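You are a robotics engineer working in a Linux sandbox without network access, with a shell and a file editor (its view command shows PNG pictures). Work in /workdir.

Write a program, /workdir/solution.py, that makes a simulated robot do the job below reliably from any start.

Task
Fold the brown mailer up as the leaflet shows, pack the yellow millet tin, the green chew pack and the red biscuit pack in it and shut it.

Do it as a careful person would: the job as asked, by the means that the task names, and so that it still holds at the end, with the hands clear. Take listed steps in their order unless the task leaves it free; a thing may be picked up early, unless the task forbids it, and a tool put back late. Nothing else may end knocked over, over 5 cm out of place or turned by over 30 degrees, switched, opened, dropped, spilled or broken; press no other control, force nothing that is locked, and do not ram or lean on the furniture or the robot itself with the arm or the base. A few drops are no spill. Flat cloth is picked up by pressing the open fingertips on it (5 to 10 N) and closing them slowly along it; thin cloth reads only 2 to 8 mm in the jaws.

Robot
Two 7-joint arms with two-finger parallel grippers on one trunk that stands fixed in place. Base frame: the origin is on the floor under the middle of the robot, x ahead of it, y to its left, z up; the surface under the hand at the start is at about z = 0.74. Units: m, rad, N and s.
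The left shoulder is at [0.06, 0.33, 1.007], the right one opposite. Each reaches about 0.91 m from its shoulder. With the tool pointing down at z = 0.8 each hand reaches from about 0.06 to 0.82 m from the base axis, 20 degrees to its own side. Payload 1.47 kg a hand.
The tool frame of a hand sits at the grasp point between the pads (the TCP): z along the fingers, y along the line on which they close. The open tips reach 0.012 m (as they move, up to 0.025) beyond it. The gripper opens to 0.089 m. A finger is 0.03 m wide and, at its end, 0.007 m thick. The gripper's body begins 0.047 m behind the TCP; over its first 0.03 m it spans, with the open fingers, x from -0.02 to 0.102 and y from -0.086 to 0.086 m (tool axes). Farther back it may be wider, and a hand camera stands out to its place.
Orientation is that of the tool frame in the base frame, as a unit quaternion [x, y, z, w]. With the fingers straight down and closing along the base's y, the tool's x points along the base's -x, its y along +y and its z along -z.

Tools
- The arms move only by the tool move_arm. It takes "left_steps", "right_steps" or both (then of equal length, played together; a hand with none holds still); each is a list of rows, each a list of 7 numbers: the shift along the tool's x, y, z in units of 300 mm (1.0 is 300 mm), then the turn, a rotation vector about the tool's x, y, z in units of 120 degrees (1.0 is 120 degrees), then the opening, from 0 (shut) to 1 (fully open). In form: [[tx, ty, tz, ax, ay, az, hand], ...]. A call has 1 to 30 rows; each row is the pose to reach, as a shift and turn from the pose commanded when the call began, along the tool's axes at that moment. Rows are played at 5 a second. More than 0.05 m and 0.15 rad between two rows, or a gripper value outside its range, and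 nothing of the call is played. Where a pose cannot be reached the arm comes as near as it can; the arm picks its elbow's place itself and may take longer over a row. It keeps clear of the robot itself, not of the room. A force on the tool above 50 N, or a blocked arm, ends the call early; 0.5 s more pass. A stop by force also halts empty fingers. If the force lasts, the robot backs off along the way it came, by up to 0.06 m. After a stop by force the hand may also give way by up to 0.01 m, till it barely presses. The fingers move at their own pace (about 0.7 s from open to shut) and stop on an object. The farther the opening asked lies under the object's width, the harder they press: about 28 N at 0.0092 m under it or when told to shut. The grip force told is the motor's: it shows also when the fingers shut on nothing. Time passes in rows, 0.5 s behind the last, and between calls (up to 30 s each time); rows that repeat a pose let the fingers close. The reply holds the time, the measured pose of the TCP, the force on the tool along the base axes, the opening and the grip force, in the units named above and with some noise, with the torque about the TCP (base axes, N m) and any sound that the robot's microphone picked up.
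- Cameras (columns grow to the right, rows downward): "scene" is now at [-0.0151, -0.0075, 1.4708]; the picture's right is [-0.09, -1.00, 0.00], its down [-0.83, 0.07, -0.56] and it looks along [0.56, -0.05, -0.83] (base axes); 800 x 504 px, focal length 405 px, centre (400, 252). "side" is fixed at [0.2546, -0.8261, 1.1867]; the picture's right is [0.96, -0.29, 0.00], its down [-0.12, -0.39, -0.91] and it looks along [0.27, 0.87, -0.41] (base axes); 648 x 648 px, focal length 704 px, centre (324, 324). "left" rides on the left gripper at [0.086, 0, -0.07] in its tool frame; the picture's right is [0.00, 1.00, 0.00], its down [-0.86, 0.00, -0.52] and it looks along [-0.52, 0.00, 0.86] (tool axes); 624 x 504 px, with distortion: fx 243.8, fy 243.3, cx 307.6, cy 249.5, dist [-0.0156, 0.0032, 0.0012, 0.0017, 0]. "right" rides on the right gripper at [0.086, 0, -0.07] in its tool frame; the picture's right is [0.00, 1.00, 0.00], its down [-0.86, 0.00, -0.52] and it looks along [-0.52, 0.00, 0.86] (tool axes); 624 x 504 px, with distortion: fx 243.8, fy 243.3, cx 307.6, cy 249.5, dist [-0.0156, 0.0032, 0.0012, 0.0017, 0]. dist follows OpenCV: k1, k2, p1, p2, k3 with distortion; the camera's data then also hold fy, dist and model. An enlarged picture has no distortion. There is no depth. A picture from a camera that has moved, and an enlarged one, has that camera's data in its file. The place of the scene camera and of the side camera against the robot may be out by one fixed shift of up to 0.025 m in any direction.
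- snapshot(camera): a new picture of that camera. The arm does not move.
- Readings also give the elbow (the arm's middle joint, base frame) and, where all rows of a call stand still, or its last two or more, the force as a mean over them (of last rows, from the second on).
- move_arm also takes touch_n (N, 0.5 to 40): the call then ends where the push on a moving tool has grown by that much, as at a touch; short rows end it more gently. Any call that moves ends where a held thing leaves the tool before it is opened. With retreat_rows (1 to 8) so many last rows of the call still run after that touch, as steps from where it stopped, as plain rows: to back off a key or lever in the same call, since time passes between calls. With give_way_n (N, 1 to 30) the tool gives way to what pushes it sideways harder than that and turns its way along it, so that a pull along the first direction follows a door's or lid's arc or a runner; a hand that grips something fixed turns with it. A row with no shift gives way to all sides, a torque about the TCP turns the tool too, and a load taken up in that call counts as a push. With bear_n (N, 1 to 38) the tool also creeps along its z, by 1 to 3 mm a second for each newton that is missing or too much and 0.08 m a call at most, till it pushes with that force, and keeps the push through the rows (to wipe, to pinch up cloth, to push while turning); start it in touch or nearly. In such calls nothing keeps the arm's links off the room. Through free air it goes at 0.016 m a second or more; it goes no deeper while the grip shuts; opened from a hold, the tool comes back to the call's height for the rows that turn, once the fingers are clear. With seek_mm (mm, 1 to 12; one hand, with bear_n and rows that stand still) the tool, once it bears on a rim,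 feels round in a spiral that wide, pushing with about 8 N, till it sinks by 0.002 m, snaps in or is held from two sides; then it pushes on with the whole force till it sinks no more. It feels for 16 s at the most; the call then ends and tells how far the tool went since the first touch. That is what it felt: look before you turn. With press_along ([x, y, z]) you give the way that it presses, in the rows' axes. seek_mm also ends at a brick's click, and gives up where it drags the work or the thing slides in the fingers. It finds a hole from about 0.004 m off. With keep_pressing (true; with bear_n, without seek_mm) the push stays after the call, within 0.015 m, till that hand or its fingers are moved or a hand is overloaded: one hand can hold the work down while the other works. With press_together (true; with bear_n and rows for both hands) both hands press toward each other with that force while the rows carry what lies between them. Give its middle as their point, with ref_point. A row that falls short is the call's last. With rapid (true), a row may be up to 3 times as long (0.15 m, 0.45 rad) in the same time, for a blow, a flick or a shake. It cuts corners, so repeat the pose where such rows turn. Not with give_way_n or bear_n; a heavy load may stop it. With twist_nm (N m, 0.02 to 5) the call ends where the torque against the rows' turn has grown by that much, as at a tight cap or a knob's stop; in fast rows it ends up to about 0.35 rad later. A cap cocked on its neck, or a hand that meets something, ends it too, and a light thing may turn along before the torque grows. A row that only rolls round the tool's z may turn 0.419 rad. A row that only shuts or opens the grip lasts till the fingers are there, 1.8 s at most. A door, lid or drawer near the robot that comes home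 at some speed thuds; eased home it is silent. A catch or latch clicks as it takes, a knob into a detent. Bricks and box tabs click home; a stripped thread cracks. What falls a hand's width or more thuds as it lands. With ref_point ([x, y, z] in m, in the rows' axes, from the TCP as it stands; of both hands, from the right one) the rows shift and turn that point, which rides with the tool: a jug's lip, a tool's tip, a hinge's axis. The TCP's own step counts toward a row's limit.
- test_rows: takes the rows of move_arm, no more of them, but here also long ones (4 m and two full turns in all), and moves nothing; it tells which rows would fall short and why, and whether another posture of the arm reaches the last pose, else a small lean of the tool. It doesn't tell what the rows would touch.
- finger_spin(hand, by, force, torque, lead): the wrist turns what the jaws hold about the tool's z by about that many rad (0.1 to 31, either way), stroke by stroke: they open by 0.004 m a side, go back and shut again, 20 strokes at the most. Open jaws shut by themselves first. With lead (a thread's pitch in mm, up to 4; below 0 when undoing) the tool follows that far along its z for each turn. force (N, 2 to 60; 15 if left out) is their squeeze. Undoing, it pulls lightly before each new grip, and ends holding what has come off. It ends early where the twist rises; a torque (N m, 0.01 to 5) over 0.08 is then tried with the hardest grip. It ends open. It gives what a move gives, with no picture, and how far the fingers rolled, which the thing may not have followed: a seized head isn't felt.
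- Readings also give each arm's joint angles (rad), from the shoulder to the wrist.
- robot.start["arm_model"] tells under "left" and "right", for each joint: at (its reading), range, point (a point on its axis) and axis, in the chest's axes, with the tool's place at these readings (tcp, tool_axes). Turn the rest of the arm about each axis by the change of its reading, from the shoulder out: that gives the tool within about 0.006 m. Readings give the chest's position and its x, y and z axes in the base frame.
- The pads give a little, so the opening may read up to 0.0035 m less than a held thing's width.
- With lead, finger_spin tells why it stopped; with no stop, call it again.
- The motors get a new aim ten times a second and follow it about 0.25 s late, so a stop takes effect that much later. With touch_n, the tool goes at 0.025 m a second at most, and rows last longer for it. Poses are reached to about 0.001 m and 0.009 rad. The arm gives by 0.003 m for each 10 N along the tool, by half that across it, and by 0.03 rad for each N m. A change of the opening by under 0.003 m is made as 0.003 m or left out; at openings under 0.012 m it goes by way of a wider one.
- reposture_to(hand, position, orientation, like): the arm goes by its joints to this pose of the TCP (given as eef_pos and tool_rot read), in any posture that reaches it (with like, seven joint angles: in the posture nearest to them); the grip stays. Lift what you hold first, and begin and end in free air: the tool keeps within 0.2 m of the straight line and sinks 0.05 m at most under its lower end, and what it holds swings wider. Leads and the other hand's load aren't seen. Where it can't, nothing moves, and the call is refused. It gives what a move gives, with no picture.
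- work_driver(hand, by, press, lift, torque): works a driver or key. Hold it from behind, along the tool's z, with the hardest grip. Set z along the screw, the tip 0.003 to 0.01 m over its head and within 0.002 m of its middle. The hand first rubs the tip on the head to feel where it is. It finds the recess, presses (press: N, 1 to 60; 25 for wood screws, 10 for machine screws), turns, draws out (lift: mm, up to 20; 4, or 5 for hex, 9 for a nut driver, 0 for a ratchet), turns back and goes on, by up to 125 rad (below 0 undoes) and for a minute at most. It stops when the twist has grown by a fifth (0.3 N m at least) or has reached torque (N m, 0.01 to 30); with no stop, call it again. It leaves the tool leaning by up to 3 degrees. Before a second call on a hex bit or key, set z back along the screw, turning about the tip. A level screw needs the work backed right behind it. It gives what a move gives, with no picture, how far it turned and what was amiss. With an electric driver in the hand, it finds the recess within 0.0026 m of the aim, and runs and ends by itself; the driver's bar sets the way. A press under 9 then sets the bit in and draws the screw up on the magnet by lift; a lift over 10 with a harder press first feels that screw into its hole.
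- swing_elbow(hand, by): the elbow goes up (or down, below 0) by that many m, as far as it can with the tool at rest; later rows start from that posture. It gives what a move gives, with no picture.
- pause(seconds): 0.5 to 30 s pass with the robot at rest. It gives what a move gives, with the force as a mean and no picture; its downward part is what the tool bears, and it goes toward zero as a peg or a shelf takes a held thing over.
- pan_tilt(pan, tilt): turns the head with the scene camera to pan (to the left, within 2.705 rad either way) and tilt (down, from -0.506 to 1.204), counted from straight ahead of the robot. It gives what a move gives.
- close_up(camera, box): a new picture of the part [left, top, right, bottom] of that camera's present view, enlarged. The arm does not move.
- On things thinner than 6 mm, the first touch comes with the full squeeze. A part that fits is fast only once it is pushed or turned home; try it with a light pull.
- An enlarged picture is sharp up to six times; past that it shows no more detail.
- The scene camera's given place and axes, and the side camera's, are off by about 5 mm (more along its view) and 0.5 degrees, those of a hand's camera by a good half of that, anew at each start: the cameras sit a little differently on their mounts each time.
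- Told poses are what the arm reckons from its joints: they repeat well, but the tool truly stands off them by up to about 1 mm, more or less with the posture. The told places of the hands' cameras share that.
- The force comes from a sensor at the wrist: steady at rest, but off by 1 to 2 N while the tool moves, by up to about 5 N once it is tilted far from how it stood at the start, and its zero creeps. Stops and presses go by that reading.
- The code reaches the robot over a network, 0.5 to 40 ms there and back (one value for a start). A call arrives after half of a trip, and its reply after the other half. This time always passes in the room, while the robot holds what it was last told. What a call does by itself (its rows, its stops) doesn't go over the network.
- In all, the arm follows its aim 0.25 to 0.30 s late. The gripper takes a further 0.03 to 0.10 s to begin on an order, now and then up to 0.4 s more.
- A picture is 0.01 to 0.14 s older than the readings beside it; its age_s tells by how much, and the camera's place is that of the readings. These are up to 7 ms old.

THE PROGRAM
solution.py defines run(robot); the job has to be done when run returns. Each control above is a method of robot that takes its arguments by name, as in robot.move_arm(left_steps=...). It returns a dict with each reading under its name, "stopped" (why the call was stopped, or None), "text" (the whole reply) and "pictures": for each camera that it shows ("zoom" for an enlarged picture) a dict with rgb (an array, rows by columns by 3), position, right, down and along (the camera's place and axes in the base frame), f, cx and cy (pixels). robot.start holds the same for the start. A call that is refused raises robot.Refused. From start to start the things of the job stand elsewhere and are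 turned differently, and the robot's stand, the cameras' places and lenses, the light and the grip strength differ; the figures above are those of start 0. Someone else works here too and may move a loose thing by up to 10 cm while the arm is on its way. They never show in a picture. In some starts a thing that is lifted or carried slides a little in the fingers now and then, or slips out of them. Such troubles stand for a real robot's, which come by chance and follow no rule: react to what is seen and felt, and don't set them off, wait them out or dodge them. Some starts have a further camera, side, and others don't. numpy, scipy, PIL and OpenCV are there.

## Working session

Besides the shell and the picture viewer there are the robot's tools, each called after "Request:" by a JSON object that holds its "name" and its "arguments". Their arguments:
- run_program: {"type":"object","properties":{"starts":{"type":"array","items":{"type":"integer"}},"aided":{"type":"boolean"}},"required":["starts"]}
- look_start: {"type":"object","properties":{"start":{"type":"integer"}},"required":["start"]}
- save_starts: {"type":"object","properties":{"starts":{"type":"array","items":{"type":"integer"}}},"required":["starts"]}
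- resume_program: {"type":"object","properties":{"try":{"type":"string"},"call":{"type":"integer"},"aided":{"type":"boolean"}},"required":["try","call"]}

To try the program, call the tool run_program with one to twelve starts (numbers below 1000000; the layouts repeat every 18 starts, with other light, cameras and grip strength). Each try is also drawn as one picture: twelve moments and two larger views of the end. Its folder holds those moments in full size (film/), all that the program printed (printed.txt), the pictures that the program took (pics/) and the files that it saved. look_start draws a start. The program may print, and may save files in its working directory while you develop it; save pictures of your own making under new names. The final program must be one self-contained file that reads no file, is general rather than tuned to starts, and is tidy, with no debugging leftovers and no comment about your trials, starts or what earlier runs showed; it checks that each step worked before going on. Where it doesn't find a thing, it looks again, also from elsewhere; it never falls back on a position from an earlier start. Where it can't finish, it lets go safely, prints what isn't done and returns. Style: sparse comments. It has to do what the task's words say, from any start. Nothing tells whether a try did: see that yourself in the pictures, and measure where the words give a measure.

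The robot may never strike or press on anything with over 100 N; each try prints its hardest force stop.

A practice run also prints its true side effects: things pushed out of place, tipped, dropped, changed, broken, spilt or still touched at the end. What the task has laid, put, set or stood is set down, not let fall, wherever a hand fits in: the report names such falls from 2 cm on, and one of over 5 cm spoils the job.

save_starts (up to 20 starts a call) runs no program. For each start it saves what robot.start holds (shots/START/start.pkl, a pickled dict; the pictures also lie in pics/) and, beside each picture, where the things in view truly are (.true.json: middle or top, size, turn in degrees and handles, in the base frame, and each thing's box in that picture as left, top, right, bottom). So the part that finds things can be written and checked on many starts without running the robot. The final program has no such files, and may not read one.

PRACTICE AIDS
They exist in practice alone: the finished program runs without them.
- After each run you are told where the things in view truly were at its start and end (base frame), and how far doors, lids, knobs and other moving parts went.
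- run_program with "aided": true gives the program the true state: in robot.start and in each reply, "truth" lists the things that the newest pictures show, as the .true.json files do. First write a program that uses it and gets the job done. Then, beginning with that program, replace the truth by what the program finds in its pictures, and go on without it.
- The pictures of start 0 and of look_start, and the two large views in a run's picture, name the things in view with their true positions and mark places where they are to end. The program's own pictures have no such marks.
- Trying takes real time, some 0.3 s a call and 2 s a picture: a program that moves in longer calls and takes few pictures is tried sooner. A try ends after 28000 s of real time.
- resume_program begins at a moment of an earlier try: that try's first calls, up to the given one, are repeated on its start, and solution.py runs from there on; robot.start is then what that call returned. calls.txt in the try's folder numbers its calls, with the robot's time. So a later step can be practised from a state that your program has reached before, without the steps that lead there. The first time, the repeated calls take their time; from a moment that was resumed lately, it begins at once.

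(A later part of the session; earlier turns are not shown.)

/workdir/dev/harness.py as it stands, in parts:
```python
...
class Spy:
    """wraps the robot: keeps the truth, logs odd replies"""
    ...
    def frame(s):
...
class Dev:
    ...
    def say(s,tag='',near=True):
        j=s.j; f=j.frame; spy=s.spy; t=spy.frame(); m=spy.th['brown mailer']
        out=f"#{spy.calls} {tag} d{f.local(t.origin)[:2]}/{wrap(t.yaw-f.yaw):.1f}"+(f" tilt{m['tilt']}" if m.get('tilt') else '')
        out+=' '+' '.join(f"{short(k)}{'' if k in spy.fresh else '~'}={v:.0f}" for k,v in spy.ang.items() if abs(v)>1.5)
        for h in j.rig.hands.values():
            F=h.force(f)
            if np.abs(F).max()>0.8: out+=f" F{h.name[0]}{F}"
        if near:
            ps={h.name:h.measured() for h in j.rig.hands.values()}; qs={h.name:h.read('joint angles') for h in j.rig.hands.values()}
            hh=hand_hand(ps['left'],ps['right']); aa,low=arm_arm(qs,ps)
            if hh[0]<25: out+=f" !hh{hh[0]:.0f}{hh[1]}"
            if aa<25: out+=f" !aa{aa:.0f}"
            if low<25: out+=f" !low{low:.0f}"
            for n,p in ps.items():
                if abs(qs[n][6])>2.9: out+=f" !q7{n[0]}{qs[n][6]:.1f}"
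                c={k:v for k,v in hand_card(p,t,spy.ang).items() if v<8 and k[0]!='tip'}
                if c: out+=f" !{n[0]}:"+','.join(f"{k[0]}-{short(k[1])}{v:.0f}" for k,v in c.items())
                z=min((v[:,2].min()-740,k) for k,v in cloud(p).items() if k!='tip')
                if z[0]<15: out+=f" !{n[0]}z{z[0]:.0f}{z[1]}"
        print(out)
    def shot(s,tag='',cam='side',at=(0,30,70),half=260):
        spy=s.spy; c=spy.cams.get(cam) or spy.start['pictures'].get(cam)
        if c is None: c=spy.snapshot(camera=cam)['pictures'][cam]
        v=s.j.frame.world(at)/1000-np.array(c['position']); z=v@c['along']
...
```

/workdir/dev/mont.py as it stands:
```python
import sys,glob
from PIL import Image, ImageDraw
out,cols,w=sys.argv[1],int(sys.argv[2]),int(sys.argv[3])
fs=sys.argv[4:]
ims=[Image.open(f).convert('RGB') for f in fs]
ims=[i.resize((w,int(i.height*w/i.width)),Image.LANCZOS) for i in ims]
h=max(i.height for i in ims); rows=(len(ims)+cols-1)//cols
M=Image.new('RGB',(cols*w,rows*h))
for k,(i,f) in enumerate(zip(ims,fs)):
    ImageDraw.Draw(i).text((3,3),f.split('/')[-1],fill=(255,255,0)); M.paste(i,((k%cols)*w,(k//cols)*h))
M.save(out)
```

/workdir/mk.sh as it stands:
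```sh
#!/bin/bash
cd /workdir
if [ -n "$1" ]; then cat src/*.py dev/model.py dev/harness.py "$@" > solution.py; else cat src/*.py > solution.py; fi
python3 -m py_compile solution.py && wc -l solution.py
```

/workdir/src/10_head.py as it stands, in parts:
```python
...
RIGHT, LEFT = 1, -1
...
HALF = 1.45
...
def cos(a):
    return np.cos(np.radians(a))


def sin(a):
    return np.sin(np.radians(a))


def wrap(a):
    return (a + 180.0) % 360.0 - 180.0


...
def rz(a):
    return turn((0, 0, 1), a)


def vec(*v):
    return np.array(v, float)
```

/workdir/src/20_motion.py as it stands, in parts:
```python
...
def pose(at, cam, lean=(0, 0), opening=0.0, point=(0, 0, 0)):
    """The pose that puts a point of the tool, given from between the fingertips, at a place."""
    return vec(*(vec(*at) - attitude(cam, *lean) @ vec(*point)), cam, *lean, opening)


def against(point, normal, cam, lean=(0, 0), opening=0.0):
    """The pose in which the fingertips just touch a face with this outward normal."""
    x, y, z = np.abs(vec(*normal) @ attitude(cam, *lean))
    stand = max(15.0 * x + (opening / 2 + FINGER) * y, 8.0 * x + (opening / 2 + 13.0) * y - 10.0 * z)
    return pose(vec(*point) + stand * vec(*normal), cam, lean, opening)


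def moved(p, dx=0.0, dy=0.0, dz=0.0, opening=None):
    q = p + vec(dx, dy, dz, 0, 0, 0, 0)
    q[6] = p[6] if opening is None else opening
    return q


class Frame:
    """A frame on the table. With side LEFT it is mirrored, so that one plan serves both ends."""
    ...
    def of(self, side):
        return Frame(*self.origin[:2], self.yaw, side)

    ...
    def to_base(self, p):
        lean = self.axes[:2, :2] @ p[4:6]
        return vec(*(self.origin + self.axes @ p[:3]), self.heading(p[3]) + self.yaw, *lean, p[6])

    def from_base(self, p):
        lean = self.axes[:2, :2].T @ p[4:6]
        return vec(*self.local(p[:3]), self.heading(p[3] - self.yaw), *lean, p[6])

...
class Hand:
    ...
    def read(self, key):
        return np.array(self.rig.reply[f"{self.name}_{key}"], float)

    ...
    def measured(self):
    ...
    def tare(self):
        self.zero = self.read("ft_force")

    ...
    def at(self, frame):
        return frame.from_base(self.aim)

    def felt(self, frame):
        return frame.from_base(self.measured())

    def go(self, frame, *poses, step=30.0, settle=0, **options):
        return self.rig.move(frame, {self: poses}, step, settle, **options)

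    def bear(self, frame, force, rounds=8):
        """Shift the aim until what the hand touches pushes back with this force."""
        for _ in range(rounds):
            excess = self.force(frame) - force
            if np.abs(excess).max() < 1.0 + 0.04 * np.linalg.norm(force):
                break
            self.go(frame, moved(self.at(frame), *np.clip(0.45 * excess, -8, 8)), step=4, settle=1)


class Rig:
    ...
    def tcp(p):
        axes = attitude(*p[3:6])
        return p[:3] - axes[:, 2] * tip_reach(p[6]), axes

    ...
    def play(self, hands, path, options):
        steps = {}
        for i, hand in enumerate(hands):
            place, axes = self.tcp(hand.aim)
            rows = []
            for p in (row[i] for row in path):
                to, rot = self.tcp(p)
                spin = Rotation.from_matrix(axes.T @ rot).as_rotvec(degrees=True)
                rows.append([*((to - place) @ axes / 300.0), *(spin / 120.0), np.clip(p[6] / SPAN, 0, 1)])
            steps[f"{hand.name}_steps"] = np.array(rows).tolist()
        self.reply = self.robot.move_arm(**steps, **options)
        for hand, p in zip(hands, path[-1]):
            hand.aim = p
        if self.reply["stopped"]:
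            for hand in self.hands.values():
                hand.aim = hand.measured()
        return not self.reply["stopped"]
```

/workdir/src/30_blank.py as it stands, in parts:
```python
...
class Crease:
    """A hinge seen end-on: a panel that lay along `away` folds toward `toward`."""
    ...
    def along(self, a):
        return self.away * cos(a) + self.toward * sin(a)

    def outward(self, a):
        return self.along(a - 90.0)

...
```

```bash
cd /workdir; python3 - <<'E'
p='/workdir/src/20_motion.py'
s=open(p).read()
s=s.replace('''        if self.reply["stopped"]:
            for hand in self.hands.values():
                hand.aim = hand.measured()
        return not self.reply["stopped"]
''','''        whole = not self.reply["stopped"] and "out of reach" not in self.reply["text"]
        if not whole:
            for hand in self.hands.values() if self.reply["stopped"] else hands:
                hand.aim = hand.measured()
        return whole
''')
s=s.replace('''    def bear(self''','''    def unwind(self, frame, goal):
        """Go to a pose in free air by the joints, ending with the elbow up."""
        goal = frame.to_base(moved(goal, opening=self.aim[6]))
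        place, axes = self.rig.tcp(goal)
        roll = np.radians(-247.0 - Frame(side=self.side).from_base(goal)[3])
        self.rig.reply = self.rig.robot.reposture_to(
            hand=self.name, position=(place / 1000).tolist(), orientation=Rotation.from_matrix(axes).as_quat().tolist(),
            like=[0.82, -0.37, -0.51, 2.28, -0.19, 1.19, float(roll)])
        self.aim = goal

    def bear(self''')
open(p,'w').write(s)
p='/workdir/dev/harness.py'
s=open(p).read()
s=s.replace("        print(out)\n","        print(out)\n    def q(s):\n        print('   ',' '.join(h.name[0]+str(np.round(h.read('joint angles'),2).tolist()) for h in s.j.rig.hands.values()))\n")
s+='''
def start(robot,cams=None):
    spy=Spy(robot); j=Folder(Rig(spy)); j.frame=Frame(450,0)
    for h in j.rig.hands.values():
        q=h.read('joint angles'); own=Frame(side=h.side); p=own.from_base(h.aim)
        p[3]=(-235-np.degrees(q[6]))+wrap(p[3]+235+np.degrees(q[6])); h.aim=own.to_base(p)
    if 'brown mailer' not in spy.th: spy.snapshot(camera='scene')
    j.frame=spy.frame(); j.dev=Dev(j); return j,spy
'''
open(p,'w').write(s)
E
cat > src/60_fold.py <<'E'

UP = vec(0, 0, 1)
PARK = (250, 0, 230)


class Folder:
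    """Steps are planned for the right hand, in a frame that is mirrored for the left one."""

    def __init__(self, rig):
        self.rig, self.frame = rig, None

    def end(self, side):
        return self.rig.hands[side], self.frame.of(side)

    def park(self, side, cam=None):
        hand, home = self.rig.hands[side], Frame(450, 0, side=side)
        p = hand.at(home)
        goal = pose(PARK, np.clip(p[3], -360, -120) if cam is None else cam, opening=p[6])
        hand.go(home, moved(p, dz=max(0, 170 - p[2])), pose(PARK, np.clip(p[3], -360, -120), opening=p[6]))
        hand.unwind(home, goal)

    def reach(self, side, goal, height=170.0):
        """Come to a pose from above, having turned the wrist well off to the hand's own side."""
        hand, f = self.end(side)
        if abs(goal[3] - hand.at(f)[3]) > 45:
            self.park(side, goal[3])
        p = hand.at(f)
        hand.go(f, moved(p, dz=max(0, height - p[2])), moved(goal, dz=max(0, height - goal[2])), goal, settle=2)
        hand.tare()

    def hold(self, side, x, y, force=26.0, lean=(25, 0), cam=-360, opening=0.0, z=2 * HALF, height=170.0):
        hand, f = self.end(side)
        spot = against((x, y, z), UP, cam, lean, opening)
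        self.reach(side, moved(spot, dz=12), height)
        hand.go(f, moved(spot, dz=-2), step=5, settle=1)
        hand.bear(f, force * UP)

    def let_go(self, side):
        hand, f = self.end(side)
        hand.go(f, moved(hand.felt(f), dz=1), moved(hand.felt(f), dz=15), step=5)

    def pry(self, side, crease, radius, cam, preload, top, slant=0.0):
        """Lift a flat panel by the friction of a fingertip that bears on its cut edge."""
        hand, f = self.end(side)
        out = rz(slant) @ crease.away

        def finger(a, r, drop):
            return against(crease.at(a, r) - drop * UP, out, cam) - vec(*out, 0, 0, 0, 0) * rib

        rib = 7.5 if abs(cos(cam) * out[0] + sin(cam) * out[1]) < 0.5 else 0.0
        self.reach(side, finger(0, radius + 6, -8))
        hand.go(f, finger(0, radius + 6, HALF + 2), step=4, settle=2)
        drop = HALF - hand.felt(f)[2] - 0.1
        hand.go(f, finger(0, radius + 6, drop), settle=1)
        r = radius + 2
        for _ in range(8):
            push = hand.force(f) @ crease.away
            if abs(push - preload) < 0.6:
                break
            r -= np.clip((preload - push) * 0.5, -3, 3)
            hand.go(f, finger(0, r, drop), step=2, settle=1)
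        print('drop', round(drop,1), 'r', round(r,1), hand.force(f), hand.felt(f))
        last = 0
        for a in (4, 9, 15, 22, 30, 40, 55, 70, 85, top):
            if a > top or a == last:
                continue
            hand.go(f, *(finger(b, r - 0.4, drop) for b in np.linspace(last, a, 4)[1:]), step=8, settle=1)
            force = hand.force(f)
            self.dev.say(f'pry {a} r={r:.1f} rad={force @ crease.along(a):.1f} tan={force @ crease.outward(a):.1f}', False)
            want = preload * np.interp(a, (25, 50), (1.0, 0.75))
            r -= 0.2 + np.clip((want - force @ crease.along(a)) * 0.4, -1.5, 1.5)
            last = a
        back = np.linspace(top, 0.645 * (top - 17.5) + 5, 6)
        hand.go(f, *(finger(a, r, drop) for a in back), finger(back[-1], radius + 20, drop), step=12)

    def overfold(self, side, sense, begin, top):
        """Push the front (sense -1) or back wall well past upright, so that it springs back to upright."""
        hand, f = self.end(side)
        crease = Crease((65 if sense > 0 else 50, sense * 56.3, HALF), (0, sense, 0))

        def finger(a, off=0.0):
            if sense < 0:
                return crease.push(a, 54, -270, (5, np.interp(a, (45, 110), (-15, 0))), off)
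            lean = np.interp(a, (45, 90, 140), (57, 45, 15)), np.interp(a, (45, 90, 140), (30, 12, 0))
            return crease.push(a, 54, -270, lean, off)

        first = finger(begin, 6)
        if sense > 0:
            self.reach(side, moved(first, 130, 30, 30))
        else:
            self.reach(side, moved(first, 0, -15, 0), 90)
        hand.go(f, first)
        self.dev.say('at wall'); self.dev.q()
        for a0, a1 in ((begin, 90), (90, 130), (130, 140), (140, top)):
            hand.go(f, *(finger(a) for a in np.linspace(a0, a1, 6)), step=8, settle=1)
            self.dev.say(f'over {a1}')
        self.dev.shot('over')
        hand.go(f, *(finger(a) for a in np.linspace(top, 70, 10)), step=10)
        if sense > 0:
            hand.go(f, moved(finger(70), 130, 25, 30))
        self.dev.say('free')
E
cat > dev/t1.py <<'E'
def drag(j, goal):
    hand,f=j.end(RIGHT)
    spot=pose((131,0,2.9),-180,opening=88)
    j.reach(RIGHT,moved(spot,dz=12))
    hand.go(f,moved(spot,dz=-1),step=5,settle=1); hand.bear(f,7*UP)
    p=hand.at(f); n=10
    hand.go(f,*[f.from_base(Frame(*(f.origin+(goal.origin-f.origin)*k/n)[:2],f.yaw+(goal.yaw-f.yaw)*k/n).to_base(p)) for k in range(1,n+1)],step=8,settle=1)
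    j.frame=goal; j.dev.say('dragged'); j.let_go(RIGHT); j.dev.say('off')
def run(robot):
    j,spy=start(robot); d=j.dev
    j.park(LEFT,-360); d.q()
    drag(j,Frame(460,-10))
    j.park(RIGHT,-270); spy.snapshot(camera='scene'); j.frame=spy.frame(); d.say('look')
    j.hold(LEFT,-10,5); d.say('hold')
    j.frame=spy.frame()
    j.pry(RIGHT,Crease((50,-56.3,HALF),(0,-1,0)),66,-270,9,100); d.say('front up'); d.shot('pried')
    j.let_go(LEFT); j.hold(LEFT,0,44,force=15,height=0); d.say('hold'); j.frame=spy.frame()
    j.overfold(RIGHT,-1,42,147)
    j.let_go(LEFT); j.hold(LEFT,0,-3,force=22,height=0); d.say('hold'); j.frame=spy.frame()
    j.pry(RIGHT,Crease((120,56.3,HALF),(0,1,0)),158.4,-199,4.5,100,-19); d.say('back up'); d.shot('pried')
    j.let_go(LEFT); j.hold(LEFT,185,0,force=24,opening=88,lean=(30,0)); d.say('hold'); j.frame=spy.frame()
    j.overfold(RIGHT,1,42,147)
    j.park(RIGHT); j.let_go(LEFT); j.park(LEFT); d.say('end'); d.shot('end')
E
./mk.sh dev/t1.py
```

```text
544 solution.py
```

Request:
{"name": "run_program", "arguments": {"starts": [0], "aided": true}}

```text
start 0: the program ran to its end; ended at 181 s after 105 calls; force stops 1, the hardest at 50 N; side effects: none; picture: runs/017_start0/film.png
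truly, at the start (base frame, m): brown mailer middle [0.453, -0.07, 0.741], turned -69.0 degrees; yellow millet tin middle [0.6, 0.274, 0.748], turned 97.0 degrees; brown mailer inside top [0.457, -0.068, 0.743], turned -69.0 degrees; green chew pack middle [0.386, -0.354, 0.748], turned 30.0 degrees; red biscuit pack middle [0.571, -0.404, 0.748], turned -151.0 degrees; brown mailer left wall top middle [0.393, 0.087, 0.741], turned to 0.0 degrees (shut 90.0, open 0.0); brown mailer left inner wall middle [0.38, 0.12, 0.741], turned to 0.0 degrees (shut 90.0, open 0.0); brown mailer left outer wall middle [0.406, 0.053, 0.741], turned to -0.0 degrees (shut 90.0, open 0.0); brown mailer right front ear middle [0.414, -0.213, 0.741], turned to -0.0 degrees (shut 90.0, open 0.0); brown mailer left front ear middle [0.328, 0.011, 0.741], turned to -0.0 degrees (shut 90.0, open 0.0); brown mailer left back ear middle [0.493, 0.074, 0.741], turned to 0.0 degrees (shut 90.0, open 0.0); brown mailer right outer wall middle [0.501, -0.192, 0.741], turned to -0.0 degrees (shut 90.0, open 0.0); brown mailer right wall top middle [0.514, -0.226, 0.741], turned to 0.0 degrees (shut 90.0, open 0.0); brown mailer right inner wall middle [0.527, -0.26, 0.741], turned to 0.0 degrees (shut 90.0, open 0.0); brown mailer front wall middle [0.37, -0.102, 0.741], turned to 0.0 degrees (shut 90.0, open 0.0); brown mailer left lid wing middle [0.579, 0.098, 0.741], turned to 0.0 degrees (shut 90.0, open 0.0)
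truly, at the end (base frame, m): brown mailer middle [0.455, -0.025, 0.742], turned -80.0 degrees; yellow millet tin middle [0.6, 0.274, 0.748], turned 97.0 degrees; brown mailer inside top [0.459, -0.024, 0.743], turned -80.0 degrees; green chew pack middle [0.386, -0.354, 0.748], turned 30.0 degrees; red biscuit pack middle [0.571, -0.404, 0.748], turned -151.0 degrees; brown mailer left inner wall middle [0.419, 0.175, 0.742], turned to 0.5 degrees (shut 90.0, open 0.0); brown mailer right inner wall middle [0.491, -0.225, 0.742], turned to -0.0 degrees (shut 90.0, open 0.0); brown mailer right wall top middle [0.484, -0.19, 0.742], turned to 0.2 degrees (shut 90.0, open 0.0); brown mailer left wall top middle [0.425, 0.14, 0.742], turned to -0.6 degrees (shut 90.0, open 0.0); brown mailer right outer wall middle [0.478, -0.154, 0.742], turned to -0.0 degrees (shut 90.0, open 0.0); brown mailer right front ear middle [0.389, -0.159, 0.742], turned to 0.0 degrees (shut 90.0, open 0.0); brown mailer left outer wall middle [0.431, 0.104, 0.742], turned to 0.0 degrees (shut 90.0, open 0.0); brown mailer left back ear middle [0.52, 0.109, 0.742], turned to 0.0 degrees (shut 90.0, open 0.0); brown mailer right back ear middle [0.563, -0.128, 0.742], turned to 0.0 degrees (shut 90.0, open 0.0); brown mailer left front ear middle [0.347, 0.077, 0.742], turned to -0.0 degrees (shut 90.0, open 0.0); brown mailer left lid wing middle [0.61, 0.116, 0.742], turned to 0.0 degrees (shut 90.0, open 0.0)
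truly, parts that move: brown mailer left wall top turns from 90 (shut) to 0 (open) degrees: 0 at the start, -0.6 to 0 on the way, -0.6 at the end; brown mailer left inner wall turns from 90 (shut) to 0 (open) degrees: 0 at the start, 0 to 0.6 on the way, 0.5 at the end; brown mailer left outer wall turns from 90 (shut) to 0 (open) degrees: -0 at the start, -0.1 to 0.2 on the way, 0 at the end; brown mailer right front ear turns from 90 (shut) to 0 (open) degrees: -0 at the start, -0 to -0 on the way, 0 at the end; brown mailer left front ear turns from 90 (shut) to 0 (open) degrees: -0 at the start, -0 to -0 on the way, -0 at the end; brown mailer left back ear turns from 90 (shut) to 0 (open) degrees: 0 at the start, 0 to 0 on the way, 0 at the end; brown mailer right outer wall turns from 90 (shut) to 0 (open) degrees: -0 at the start, -0 to -0 on the way, -0 at the end; brown mailer right wall top turns from 90 (shut) to 0 (open) degrees: 0 at the start, 0 to 0.2 on the way, 0.2 at the end
.6  Fl[-1.1 -1.   3.4]
#29 pry 22 r=56.2 rad=-0.2 tan=0.1 d[-0.1  3.1]/0.6  Fl[-1.3 -0.9  3.1]
#30 pry 30 r=54.5 rad=-0.1 tan=-0.0 d[-0.1  3.1]/0.6  Fl[-1.3 -1.1  3.2]
#31 pry 40 r=52.8 rad=-0.1 tan=0.2 d[-0.1  3.1]/0.6  Fl[-1.1 -1.   3.2]
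#32 pry 55 r=51.1 rad=-0.2 tan=0.0 d[0.1 3. ]/0.6  Fl[-1.2 -1.2  3.2]
#33 pry 70 r=49.4 rad=-0.0 tan=-0.1 d[0.1 3. ]/0.6  Fl[-1.  -1.1  2.9]
#34 pry 85 r=47.7 rad=-0.1 tan=-0.0 d[0.1 3. ]/0.6  Fl[-1.  -1.   3.2]
#35 pry 100 r=46.0 rad=-0.1 tan=-0.1 d[0.1 3. ]/0.6  Fl[-0.9 -1.   2.9]
#36 front up d[0.1 3. ]/0.6  Fl[-0.7 -0.7  2.8] !aa23
#43 hold d[0.4 3.4]/1.0  Fl[-0.6 -1.  13.8]
#45 at wall d[0. 0.]/0.0  Fl[-0.7 -1.2 13.9]
    r[0.66, -0.02, -0.04, 2.81, -0.38, 0.09, 0.82] l[0.81, 0.47, -0.19, 2.12, 1.08, 0.43, 1.42]
#46 over 90 d[0. 0.]/0.0  Fl[-0.8 -1.1 14. ]
#47 over 130 d[ 0.2 -0. ]/-0.0  Fl[-0.7 -0.9 14.2]
#48 over 140 d[ 0.2 -0. ]/-0.0  Fl[-0.5 -0.9 13.9] !hh18body
#49 over 147 d[ 0.2 -0. ]/-0.0  Fl[-0.8 -0.9 13.8] !hh12body
#51 free d[ 0.2 -0. ]/-0.0  Fl[-0.6 -0.8 13.9]
#58 hold d[0.2 0.2]/-0.0  Fl[-1.3 -1.2 22.1]
drop 1.5 r 149.1 [0.  2.3 3.9] [ 122.2  212.     2.8 -199.3   -0.    -0.2    0. ]
#72 pry 4 r=149.1 rad=-0.0 tan=0.2 d[0. 0.]/0.0  Fl[-1.2 -1.1 22.2]
#73 pry 9 r=147.4 rad=0.1 tan=0.2 d[0. 0.]/0.0  Fl[-1.2 -1.1 21.9]
#74 pry 15 r=145.7 rad=0.1 tan=0.4 d[0. 0.]/0.0  Fl[-1.2 -0.9 22. ]
#75 pry 22 r=144.0 rad=-0.1 tan=0.2 d[0. 0.]/0.0  Fl[-1.3 -0.7 21.8]
#76 pry 30 r=142.3 rad=-0.0 tan=0.3 d[0. 0.]/0.0  Fl[-1.1 -0.8 21.7]
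#77 pry 40 r=140.6 rad=0.1 tan=0.2 d[0. 0.]/0.0  Fl[-1.2 -0.9 21.9]
#78 pry 55 r=138.9 rad=0.2 tan=0.2 d[0. 0.]/0.0  Fl[-1.2 -0.9 22. ]
#79 pry 70 r=137.4 rad=0.1 tan=0.3 d[0. 0.]/0.0  Fl[-1.2 -0.8 21.6]
#80 pry 85 r=135.9 rad=0.0 tan=0.3 d[0. 0.]/0.0  Fl[-1.  -1.1 21.9]
#81 pry 100 r=134.3 rad=0.1 tan=0.5 d[0. 0.]/0.0  Fl[-1.3 -1.2 22. ]
#82 back up d[0. 0.]/0.0  Fl[-0.8 -0.8 21.3]
#88 hold d[-0.1  0. ]/0.0  Fl[-0.3 -1.7 22.5]
  >>#91 right hand out of reach, approached as far as the arm can: row 15 (row 15: the arm is stretched; short by 0.014 m and 0.07 rad)
#92 at wall d[0.1 0. ]/-0.0  Fl[ 0.1 -1.4 21.8] !r:body-Rwing6 !rz-1body
    r[0.28, 1.24, -0.4, 0.99, 1.19, 1.87, -0.41] l[0.99, 0.23, -0.68, 2.56, 1.44, 0.6, 0.78]
#93 over 90 d[0.1 0. ]/-0.0  Fl[-0.3 -1.5 22.3]
#94 over 130 d[0.1 0. ]/-0.0  Fl[ 0.  -2.1 22.5]
#95 over 140 d[ 0.1 -0. ]/-0.0  Fl[ 0.  -2.  22.4]
#96 over 147 d[ 0.1 -0. ]/-0.0  Fl[ 0.1 -1.8 22.3]
#99 free d[0.1 0. ]/-0.0  Fl[-0.5 -2.  22.7]
#104 end d[0.1 0. ]/-0.0
```

```bash
cd /workdir; cat $(ls -d runs/* | tail -1)/printed.txt | cut -c1-230
```

```text
    r[1.32, -0.7, -0.74, 2.13, -0.45, 1.58, -2.43] l[0.72, -0.28, -0.48, 2.26, -0.14, 1.14, 1.89]
#8 dragged d[15. -9.]/9.3  Fr[1.8 2.5 6.7]
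#9 off d[15.  -9.4]/9.1 
#12 look d[0. 0.]/0.0 
#17 hold d[0.1 0.3]/0.2  Fl[-1.9 -2.  24.1]
drop 1.4 r 60.7 [-0.7 -9.2  3. ] [  50.7 -136.4    0.1 -269.9   -0.3    0.4    0. ]
#26 pry 4 r=60.7 rad=6.7 tan=1.3 d[0.2 1. ]/0.2 front=2 Fr[ 0.1 -6.8 -0.8] Fl[-0.6  0.1 22.5]
  >>#27 stopped in row 3 (left hand): the force on the tool passed its limit at 50 N (the readings are from after the stop); the commanded pose is now the measured one
#27 pry 9 r=59.6 rad=-0.1 tan=-0.2 d[-0.3  2.9]/0.7  Fl[-0.9 -1.   2.9]
#28 pry 15 r=57.9 rad=-0.3 tan=0.1 d[-0.1  3.1]/0.6  Fl[-1.1 -1.   3.4]
#29 pry 22 r=56.2 rad=-0.2 tan=0.1 d[-0.1  3.1]/0.6  Fl[-1.3 -0.9  3.1]
#30 pry 30 r=54.5 rad=-0.1 tan=-0.0 d[-0.1  3.1]/0.6  Fl[-1.3 -1.1  3.2]
#31 pry 40 r=52.8 rad=-0.1 tan=0.2 d[-0.1  3.1]/0.6  Fl[-1.1 -1.   3.2]
#32 pry 55 r=51.1 rad=-0.2 tan=0.0 d[0.1 3. ]/0.6  Fl[-1.2 -1.2  3.2]
#33 pry 70 r=49.4 rad=-0.0 tan=-0.1 d[0.1 3. ]/0.6  Fl[-1.  -1.1  2.9]
#34 pry 85 r=47.7 rad=-0.1 tan=-0.0 d[0.1 3. ]/0.6  Fl[-1.  -1.   3.2]
#35 pry 100 r=46.0 rad=-0.1 tan=-0.1 d[0.1 3. ]/0.6  Fl[-0.9 -1.   2.9]
#36 front up d[0.1 3. ]/0.6  Fl[-0.7 -0.7  2.8] !aa23
#43 hold d[0.4 3.4]/1.0  Fl[-0.6 -1.  13.8]
#45 at wall d[0. 0.]/0.0  Fl[-0.7 -1.2 13.9]
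    r[0.66, -0.02, -0.04, 2.81, -0.38, 0.09, 0.82] l[0.81, 0.47, -0.19, 2.12, 1.08, 0.43, 1.42]
#46 over 90 d[0. 0.]/0.0  Fl[-0.8 -1.1 14. ]
#47 over 130 d[ 0.2 -0. ]/-0.0  Fl[-0.7 -0.9 14.2]
#48 over 140 d[ 0.2 -0. ]/-0.0  Fl[-0.5 -0.9 13.9] !hh18body
#49 over 147 d[ 0.2 -0. ]/-0.0  Fl[-0.8 -0.9 13.8] !hh12body
#51 free d[ 0.2 -0. ]/-0.0  Fl[-0.6 -0.8 13.9]
#58 hold d[0.2 0.2]/-0.0  Fl[-1.3 -1.2 22.1]
drop 1.5 r 149.1 [0.  2.3 3.9] [ 122.2  212.     2.8 -199.3   -0.    -0.2    0. ]
#72 pry 4 r=149.1 rad=-0.0 tan=0.2 d[0. 0.]/0.0  Fl[-1.2 -1.1 22.2]
#73 pry 9 r=147.4 rad=0.1 tan=0.2 d[0. 0.]/0.0  Fl[-1.2 -1.1 21.9]
#74 pry 15 r=145.7 rad=0.1 tan=0.4 d[0. 0.]/0.0  Fl[-1.2 -0.9 22. ]
#75 pry 22 r=144.0 rad=-0.1 tan=0.2 d[0. 0.]/0.0  Fl[-1.3 -0.7 21.8]
#76 pry 30 r=142.3 rad=-0.0 tan=0.3 d[0. 0.]/0.0  Fl[-1.1 -0.8 21.7]
#77 pry 40 r=140.6 rad=0.1 tan=0.2 d[0. 0.]/0.0  Fl[-1.2 -0.9 21.9]
#78 pry 55 r=138.9 rad=0.2 tan=0.2 d[0. 0.]/0.0  Fl[-1.2 -0.9 22. ]
#79 pry 70 r=137.4 rad=0.1 tan=0.3 d[0. 0.]/0.0  Fl[-1.2 -0.8 21.6]
#80 pry 85 r=135.9 rad=0.0 tan=0.3 d[0. 0.]/0.0  Fl[-1.  -1.1 21.9]
#81 pry 100 r=134.3 rad=0.1 tan=0.5 d[0. 0.]/0.0  Fl[-1.3 -1.2 22. ]
#82 back up d[0. 0.]/0.0  Fl[-0.8 -0.8 21.3]
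#88 hold d[-0.1  0. ]/0.0  Fl[-0.3 -1.7 22.5]
  >>#91 right hand out of reach, approached as far as the arm can: row 15 (row 15: the arm is stretched; short by 0.014 m and 0.07 rad)
#92 at wall d[0.1 0. ]/-0.0  Fl[ 0.1 -1.4 21.8] !r:body-Rwing6 !rz-1body
    r[0.28, 1.24, -0.4, 0.99, 1.19, 1.87, -0.41] l[0.99, 0.23, -0.68, 2.56, 1.44, 0.6, 0.78]
#93 over 90 d[0.1 0. ]/-0.0  Fl[-0.3 -1.5 22.3]
#94 over 130 d[0.1 0. ]/-0.0  Fl[ 0.  -2.1 22.5]
#95 over 140 d[ 0.1 -0. ]/-0.0  Fl[ 0.  -2.  22.4]
#96 over 147 d[ 0.1 -0. ]/-0.0  Fl[ 0.1 -1.8 22.3]
#99 free d[0.1 0. ]/-0.0  Fl[-0.5 -2.  22.7]
#104 end d[0.1 0. ]/-0.0 
```

```bash
cd /workdir; ls runs/017_start0 runs/017_start0/film; sed -n 24,29p runs/017_start0/calls.txt | cut -c1-250; python3 dev/mont.py pics/m.png 2 800 $(ls runs/017_start0/film/* | sed -n 3,6p)
```

```text
runs/017_start0:
calls.txt
film
film.png
pics
printed.txt
shots.png
solution.py

runs/017_start0/film:
00_0s.png
01_20s.png
02_27s.png
03_45s.png
04_55s.png
05_73s.png
06_87s.png
07_105s.png
08_117s.png
09_142s.png
10_159s.png
11_181s.png
24 46.6 s move_arm
25 47.5 s move_arm
26 48.9 s move_arm
27 49.9 s move_arm
28 51.4 s move_arm
29 52.8 s move_arm
```

View /workdir/pics/m.png

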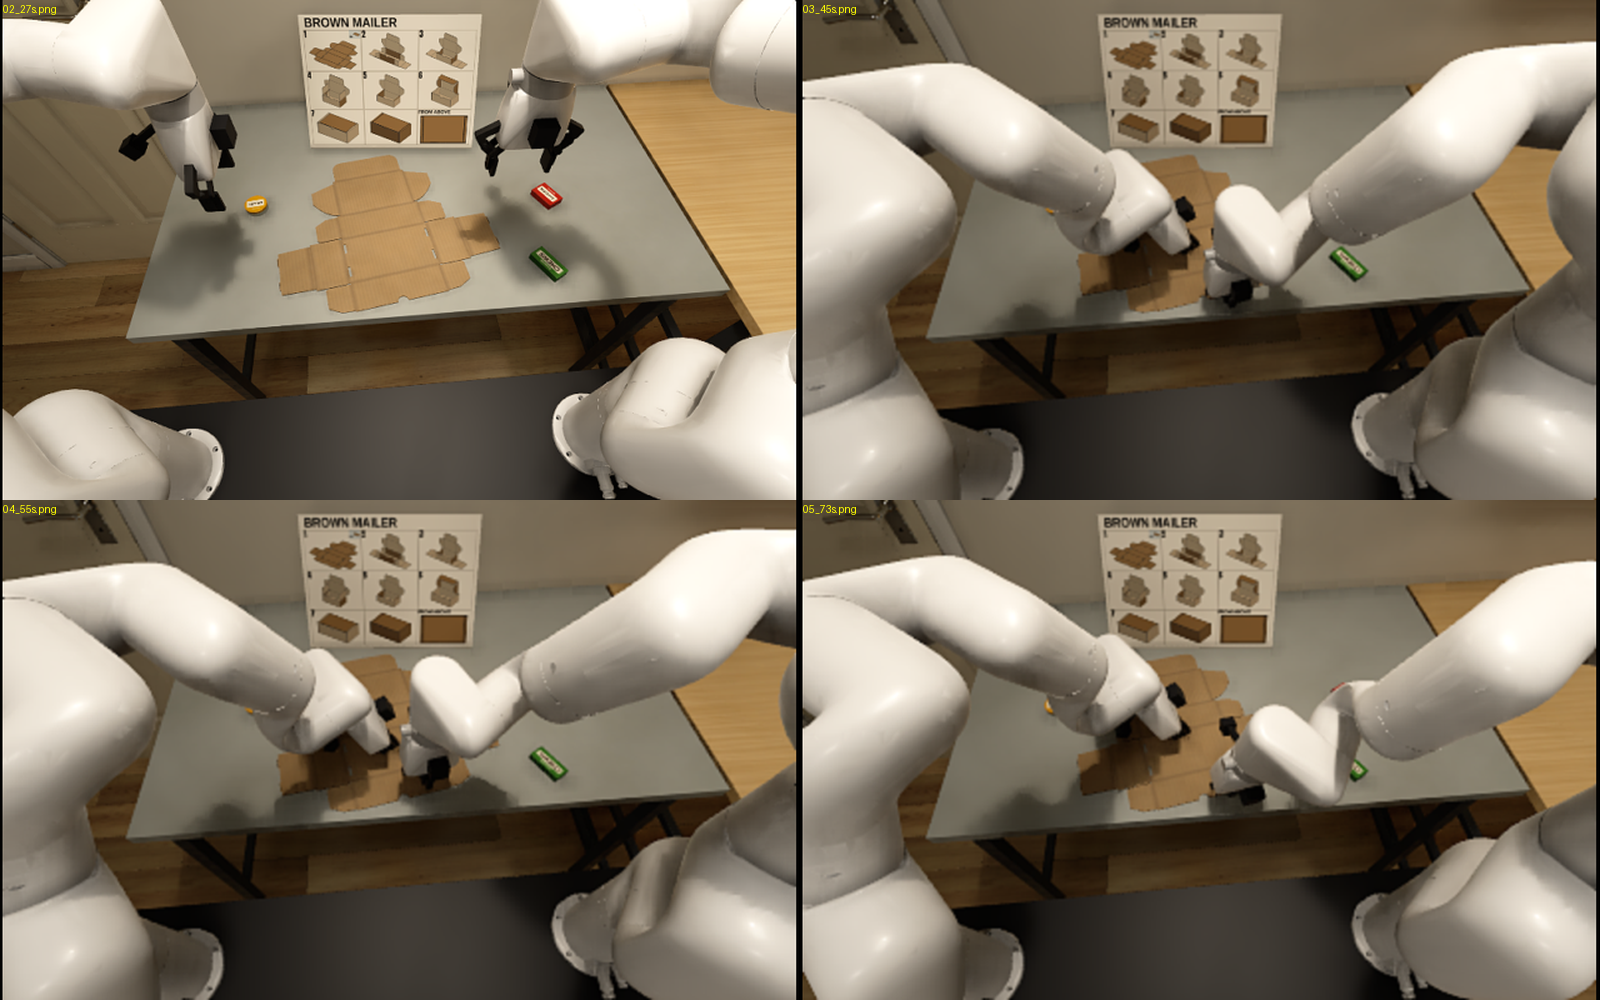

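```bash
cd /workdir; cat > dev/t2.py <<'E'
def run(robot):
    def show(r,tag):
        print(tag,r['time'],r['stopped'],'L',np.round(r['left_joint angles'],3).tolist(),np.round(r['left_ft_force'],1).tolist(),np.round(np.array(r['left_eef_pos'])*1000,1).tolist(),'R',np.round(r['right_joint angles'],2).tolist(),np.round(r['right_ft_force'],1).tolist())
    show(robot.start,'start')
    show(robot.pause(seconds=2),'pause')
    for k in range(7):
        r=robot.move_arm(right_steps=[[0.15/300,0,-0.6/300,0,0,0,0],[0.3/300,0,-1.2/300,0,0,0,0],[0.45/300,0,-1.8/300,0,0,0,0],[0.45/300,0,-1.8/300,0,0,0,0]]); show(r,k)
    print(r['text'][:1500])
E
./mk.sh dev/t2.py
```

```text
529 solution.py
```

Request:
{"name": "resume_program", "arguments": {"try": "017_start0", "call": 26}}

```text
start 0: the program ran to its end; ended at 61 s after 8 calls; force stops 0; side effects: treat mailer is still touched; picture: runs/018_start0/film.png
truly, at the start (base frame, m): brown mailer middle [0.453, -0.07, 0.741], turned -69.0 degrees; yellow millet tin middle [0.6, 0.274, 0.748], turned 97.0 degrees; brown mailer inside top [0.457, -0.068, 0.743], turned -69.0 degrees; green chew pack middle [0.386, -0.354, 0.748], turned 30.0 degrees; red biscuit pack middle [0.571, -0.404, 0.748], turned -151.0 degrees; brown mailer left wall top middle [0.393, 0.087, 0.741], turned to 0.0 degrees (shut 90.0, open 0.0); brown mailer left inner wall middle [0.38, 0.12, 0.741], turned to 0.0 degrees (shut 90.0, open 0.0); brown mailer left outer wall middle [0.406, 0.053, 0.741], turned to -0.0 degrees (shut 90.0, open 0.0); brown mailer right front ear middle [0.414, -0.213, 0.741], turned to -0.0 degrees (shut 90.0, open 0.0); brown mailer left front ear middle [0.328, 0.011, 0.741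], turned to -0.0 degrees (shut 90.0, open 0.0); brown mailer left back ear middle [0.493, 0.074, 0.741], turned to 0.0 degrees (shut 90.0, open 0.0); brown mailer right outer wall middle [0.501, -0.192, 0.741], turned to -0.0 degrees (shut 90.0, open 0.0); brown mailer right wall top middle [0.514, -0.226, 0.741], turned to 0.0 degrees (shut 90.0, open 0.0); brown mailer right inner wall middle [0.527, -0.26, 0.741], turned to 0.0 degrees (shut 90.0, open 0.0); brown mailer front wall middle [0.37, -0.102, 0.741], turned to 0.0 degrees (shut 90.0, open 0.0); brown mailer left lid wing middle [0.579, 0.098, 0.741], turned to 0.0 degrees (shut 90.0, open 0.0)
truly, at the end (base frame, m): brown mailer middle [0.453, -0.025, 0.741], turned -80.0 degrees; yellow millet tin middle [0.6, 0.274, 0.748], turned 97.0 degrees; brown mailer inside top [0.457, -0.024, 0.743], turned -80.0 degrees; green chew pack middle [0.386, -0.354, 0.748], turned 30.0 degrees; red biscuit pack middle [0.571, -0.404, 0.748], turned -151.0 degrees; brown mailer front wall middle [0.365, -0.04, 0.741], turned to 0.0 degrees (shut 90.0, open 0.0); brown mailer back wall middle [0.541, -0.009, 0.742], turned to 0.1 degrees (shut 90.0, open 0.0); brown mailer right front ear middle [0.387, -0.158, 0.742], turned to 0.0 degrees (shut 90.0, open 0.0); brown mailer left outer wall middle [0.43, 0.105, 0.742], turned to 0.4 degrees (shut 90.0, open 0.0); brown mailer right outer wall middle [0.476, -0.154, 0.742], turned to 0.1 degrees (shut 90.0, open 0.0); brown mailer left back ear middle [0.519, 0.109, 0.742], turned to 0.0 degrees (shut 90.0, open 0.0); brown mailer right back ear middle [0.561, -0.128, 0.742], turned to 0.1 degrees (shut 90.0, open 0.0); brown mailer left front ear middle [0.345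, 0.078, 0.741], turned to 0.0 degrees (shut 90.0, open 0.0); brown mailer left wall top middle [0.424, 0.14, 0.742], turned to -0.0 degrees (shut 90.0, open 0.0); brown mailer right wall top middle [0.482, -0.19, 0.742], turned to 0.2 degrees (shut 90.0, open 0.0); brown mailer lid middle [0.628, 0.006, 0.742], turned to -0.1 degrees (shut 90.0, open 0.0)
truly, parts that move: brown mailer left wall top turns from 90 (shut) to 0 (open) degrees: 0 at the start, 0 to 0 on the way, -0 at the end; brown mailer left inner wall turns from 90 (shut) to 0 (open) degrees: 0 at the start, 0 to 0 on the way, 0 at the end; brown mailer left outer wall turns from 90 (shut) to 0 (open) degrees: -0 at the start, -0 to 0.4 on the way, 0.4 at the end; brown mailer right front ear turns from 90 (shut) to 0 (open) degrees: -0 at the start, -0 to -0 on the way, 0 at the end; brown mailer left front ear turns from 90 (shut) to 0 (open) degrees: -0 at the start, -0 to -0 on the way, 0 at the end; brown mailer left back ear turns from 90 (shut) to 0 (open) degrees: 0 at the start, 0 to 0 on the way, 0 at the end; brown mailer right outer wall turns from 90 (shut) to 0 (open) degrees: -0 at the start, -0 to 0.1 on the way, 0.1 at the end; brown mailer right wall top turns from 90 (shut) to 0 (open) degrees: 0 at the start, 0 to 0.2 on the way, 0.2 at the end
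start 48.9 None L [0.871, 0.424, -0.155, 2.194, 1.155, 0.36, 1.405] [0.0, -0.2, 22.8] [456.5, -23.9, 770.8] R [0.91, 0.06, -0.19, 2.66, 0.03, 0.43, 0.53] [-6.7, -1.1, -0.9]
pause 51.4 None L [0.871, 0.424, -0.155, 2.194, 1.154, 0.36, 1.405] [0.3, -0.1, 22.9] [456.5, -23.9, 770.8] R [0.91, 0.06, -0.19, 2.66, 0.03, 0.43, 0.53] [-6.5, -1.2, -1.0]
0 52.8 None L [0.871, 0.424, -0.155, 2.194, 1.155, 0.36, 1.405] [0.2, -0.4, 22.8] [456.5, -23.8, 770.8] R [0.91, 0.06, -0.19, 2.66, 0.03, 0.43, 0.53] [-6.9, -1.1, -1.1]
1 54.1 None L [0.871, 0.424, -0.155, 2.192, 1.155, 0.36, 1.405] [0.2, -0.3, 22.7] [456.6, -23.8, 770.8] R [0.91, 0.05, -0.19, 2.66, 0.03, 0.44, 0.54] [-7.1, -1.5, -0.5]
2 55.4 None L [0.871, 0.424, -0.155, 2.192, 1.155, 0.36, 1.405] [0.6, -0.4, 22.2] [456.8, -23.8, 770.8] R [0.91, 0.05, -0.19, 2.66, 0.03, 0.45, 0.53] [-6.8, -1.0, -1.5]
3 56.8 None L [0.871, 0.424, -0.155, 2.192, 1.155, 0.36, 1.405] [0.8, -0.2, 22.2] [456.9, -23.8, 770.8] R [0.91, 0.04, -0.19, 2.66, 0.02, 0.46, 0.54] [-6.1, -2.3, -1.7]
4 58.1 None L [0.871, 0.424, -0.155, 2.192, 1.155, 0.358, 1.403] [1.1, -0.3, 22.2] [457.1, -23.9, 770.8] R [0.91, 0.04, -0.19, 2.66, 0.02, 0.46, 0.54] [-7.4, -2.5, -1.5]
5 59.5 None L [0.871, 0.424, -0.155, 2.192, 1.155, 0.36, 1.403] [0.9, -0.3, 22.5] [457.1, -23.8, 770.8] R [0.91, 0.03, -0.19, 2.65, 0.01, 0.46, 0.54] [0.4, 0.2, 0.0]
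6 60.8 None L [0.871, 0.424, -0.155, 2.192, 1.155, 0.36, 1.403] [0.9, -0.4, 22.4] [457.1, -23.8, 770.8] R [0.91, 0.03, -0.19, 2.65, 0.01, 0.47, 0.54] [0.0, 0.3, -0.1]
time: 60.8
left_eef_pos: [0.4571, -0.0238, 0.7708]
left_tool_rot: [0.632, 0.742, -0.14, 0.177]
left_ft_force: [0.9, -0.4, 22.4]
left_ft_torque: [0.19, -0.04, 0.02]
left_width: 0.0
left_finger_force: 22.1
left_joint angles: [0.871, 0.424, -0.155, 2.192, 1.155, 0.36, 1.403]
left_elbow: [0.174, 0.207, 1.2529]
right_eef_pos: [0.3321, -0.0952, 0.7811]
right_tool_rot: [0.997, 0.081, 0.001, 0.0]
right_ft_force: [0.0, 0.3, -0.1]
right_ft_torque: [-0.05, -0.02, 0.0]
right_width: 0.0
right_finger_force: 21.8
right_joint angles: [0.906, 0.026, -0.192, 2.649, 0.009, 0.466, 0.543]
right_elbow: [0.1039, -0.2899, 1.299]
right joints allow a turn about the tool's z of: [2.443, -3.491]
chest position: [-0.0002, 0.0, 1.007]
chest axes: [[1.0, 0.0, 0.0003], [0.0, 1.0, 0.0], [-0.0003, 0.0, 1.0]]
head pan, tilt: [-0.086, 0.976]
```

```bash
cd /workdir; cat $(ls -d runs/* | tail -1)/printed.txt | cut -c1-260 | head -12
```

```text
start 48.9 None L [0.871, 0.424, -0.155, 2.194, 1.155, 0.36, 1.405] [0.0, -0.2, 22.8] [456.5, -23.9, 770.8] R [0.91, 0.06, -0.19, 2.66, 0.03, 0.43, 0.53] [-6.7, -1.1, -0.9]
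pause 51.4 None L [0.871, 0.424, -0.155, 2.194, 1.154, 0.36, 1.405] [0.3, -0.1, 22.9] [456.5, -23.9, 770.8] R [0.91, 0.06, -0.19, 2.66, 0.03, 0.43, 0.53] [-6.5, -1.2, -1.0]
0 52.8 None L [0.871, 0.424, -0.155, 2.194, 1.155, 0.36, 1.405] [0.2, -0.4, 22.8] [456.5, -23.8, 770.8] R [0.91, 0.06, -0.19, 2.66, 0.03, 0.43, 0.53] [-6.9, -1.1, -1.1]
1 54.1 None L [0.871, 0.424, -0.155, 2.192, 1.155, 0.36, 1.405] [0.2, -0.3, 22.7] [456.6, -23.8, 770.8] R [0.91, 0.05, -0.19, 2.66, 0.03, 0.44, 0.54] [-7.1, -1.5, -0.5]
2 55.4 None L [0.871, 0.424, -0.155, 2.192, 1.155, 0.36, 1.405] [0.6, -0.4, 22.2] [456.8, -23.8, 770.8] R [0.91, 0.05, -0.19, 2.66, 0.03, 0.45, 0.53] [-6.8, -1.0, -1.5]
3 56.8 None L [0.871, 0.424, -0.155, 2.192, 1.155, 0.36, 1.405] [0.8, -0.2, 22.2] [456.9, -23.8, 770.8] R [0.91, 0.04, -0.19, 2.66, 0.02, 0.46, 0.54] [-6.1, -2.3, -1.7]
4 58.1 None L [0.871, 0.424, -0.155, 2.192, 1.155, 0.358, 1.403] [1.1, -0.3, 22.2] [457.1, -23.9, 770.8] R [0.91, 0.04, -0.19, 2.66, 0.02, 0.46, 0.54] [-7.4, -2.5, -1.5]
5 59.5 None L [0.871, 0.424, -0.155, 2.192, 1.155, 0.36, 1.403] [0.9, -0.3, 22.5] [457.1, -23.8, 770.8] R [0.91, 0.03, -0.19, 2.65, 0.01, 0.46, 0.54] [0.4, 0.2, 0.0]
6 60.8 None L [0.871, 0.424, -0.155, 2.192, 1.155, 0.36, 1.403] [0.9, -0.4, 22.4] [457.1, -23.8, 770.8] R [0.91, 0.03, -0.19, 2.65, 0.01, 0.47, 0.54] [0.0, 0.3, -0.1]
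time: 60.8
left_eef_pos: [0.4571, -0.0238, 0.7708]
left_tool_rot: [0.632, 0.742, -0.14, 0.177]
```

```bash
cd /workdir; cat > dev/t2.py <<'E'
def run(robot):
    def show(r,tag):
        print(tag,r['time'],r['stopped'],'L',np.round(r['left_joint angles'],3).tolist(),np.round(r['left_ft_force'],1).tolist(),np.round(np.array(r['left_eef_pos'])*1000,1).tolist(),'R',np.round(r['right_ft_force'],1).tolist())
    P=lambda a,r: np.array([-r*cos(a),0,-r*sin(a)])
    last=(4,60.3)
    for a,r in ((9,59.2),(15,58.3),(22,57.9),(30,57.7),(40,57.7),(55,58),(70,58.5),(85,58.5),(100,58.5)):
        rows=[[*((P(b,r)-P(*last))/300),0,0,0,0] for b in np.linspace(last[0],a,4)[1:]]; rows+=rows[-1:]
        x=robot.move_arm(right_steps=np.array(rows).tolist()); show(x,a); last=(a,r)
        if x['stopped']: print(x['text'][:300]); break
E
./mk.sh dev/t2.py
```

```text
530 solution.py
```

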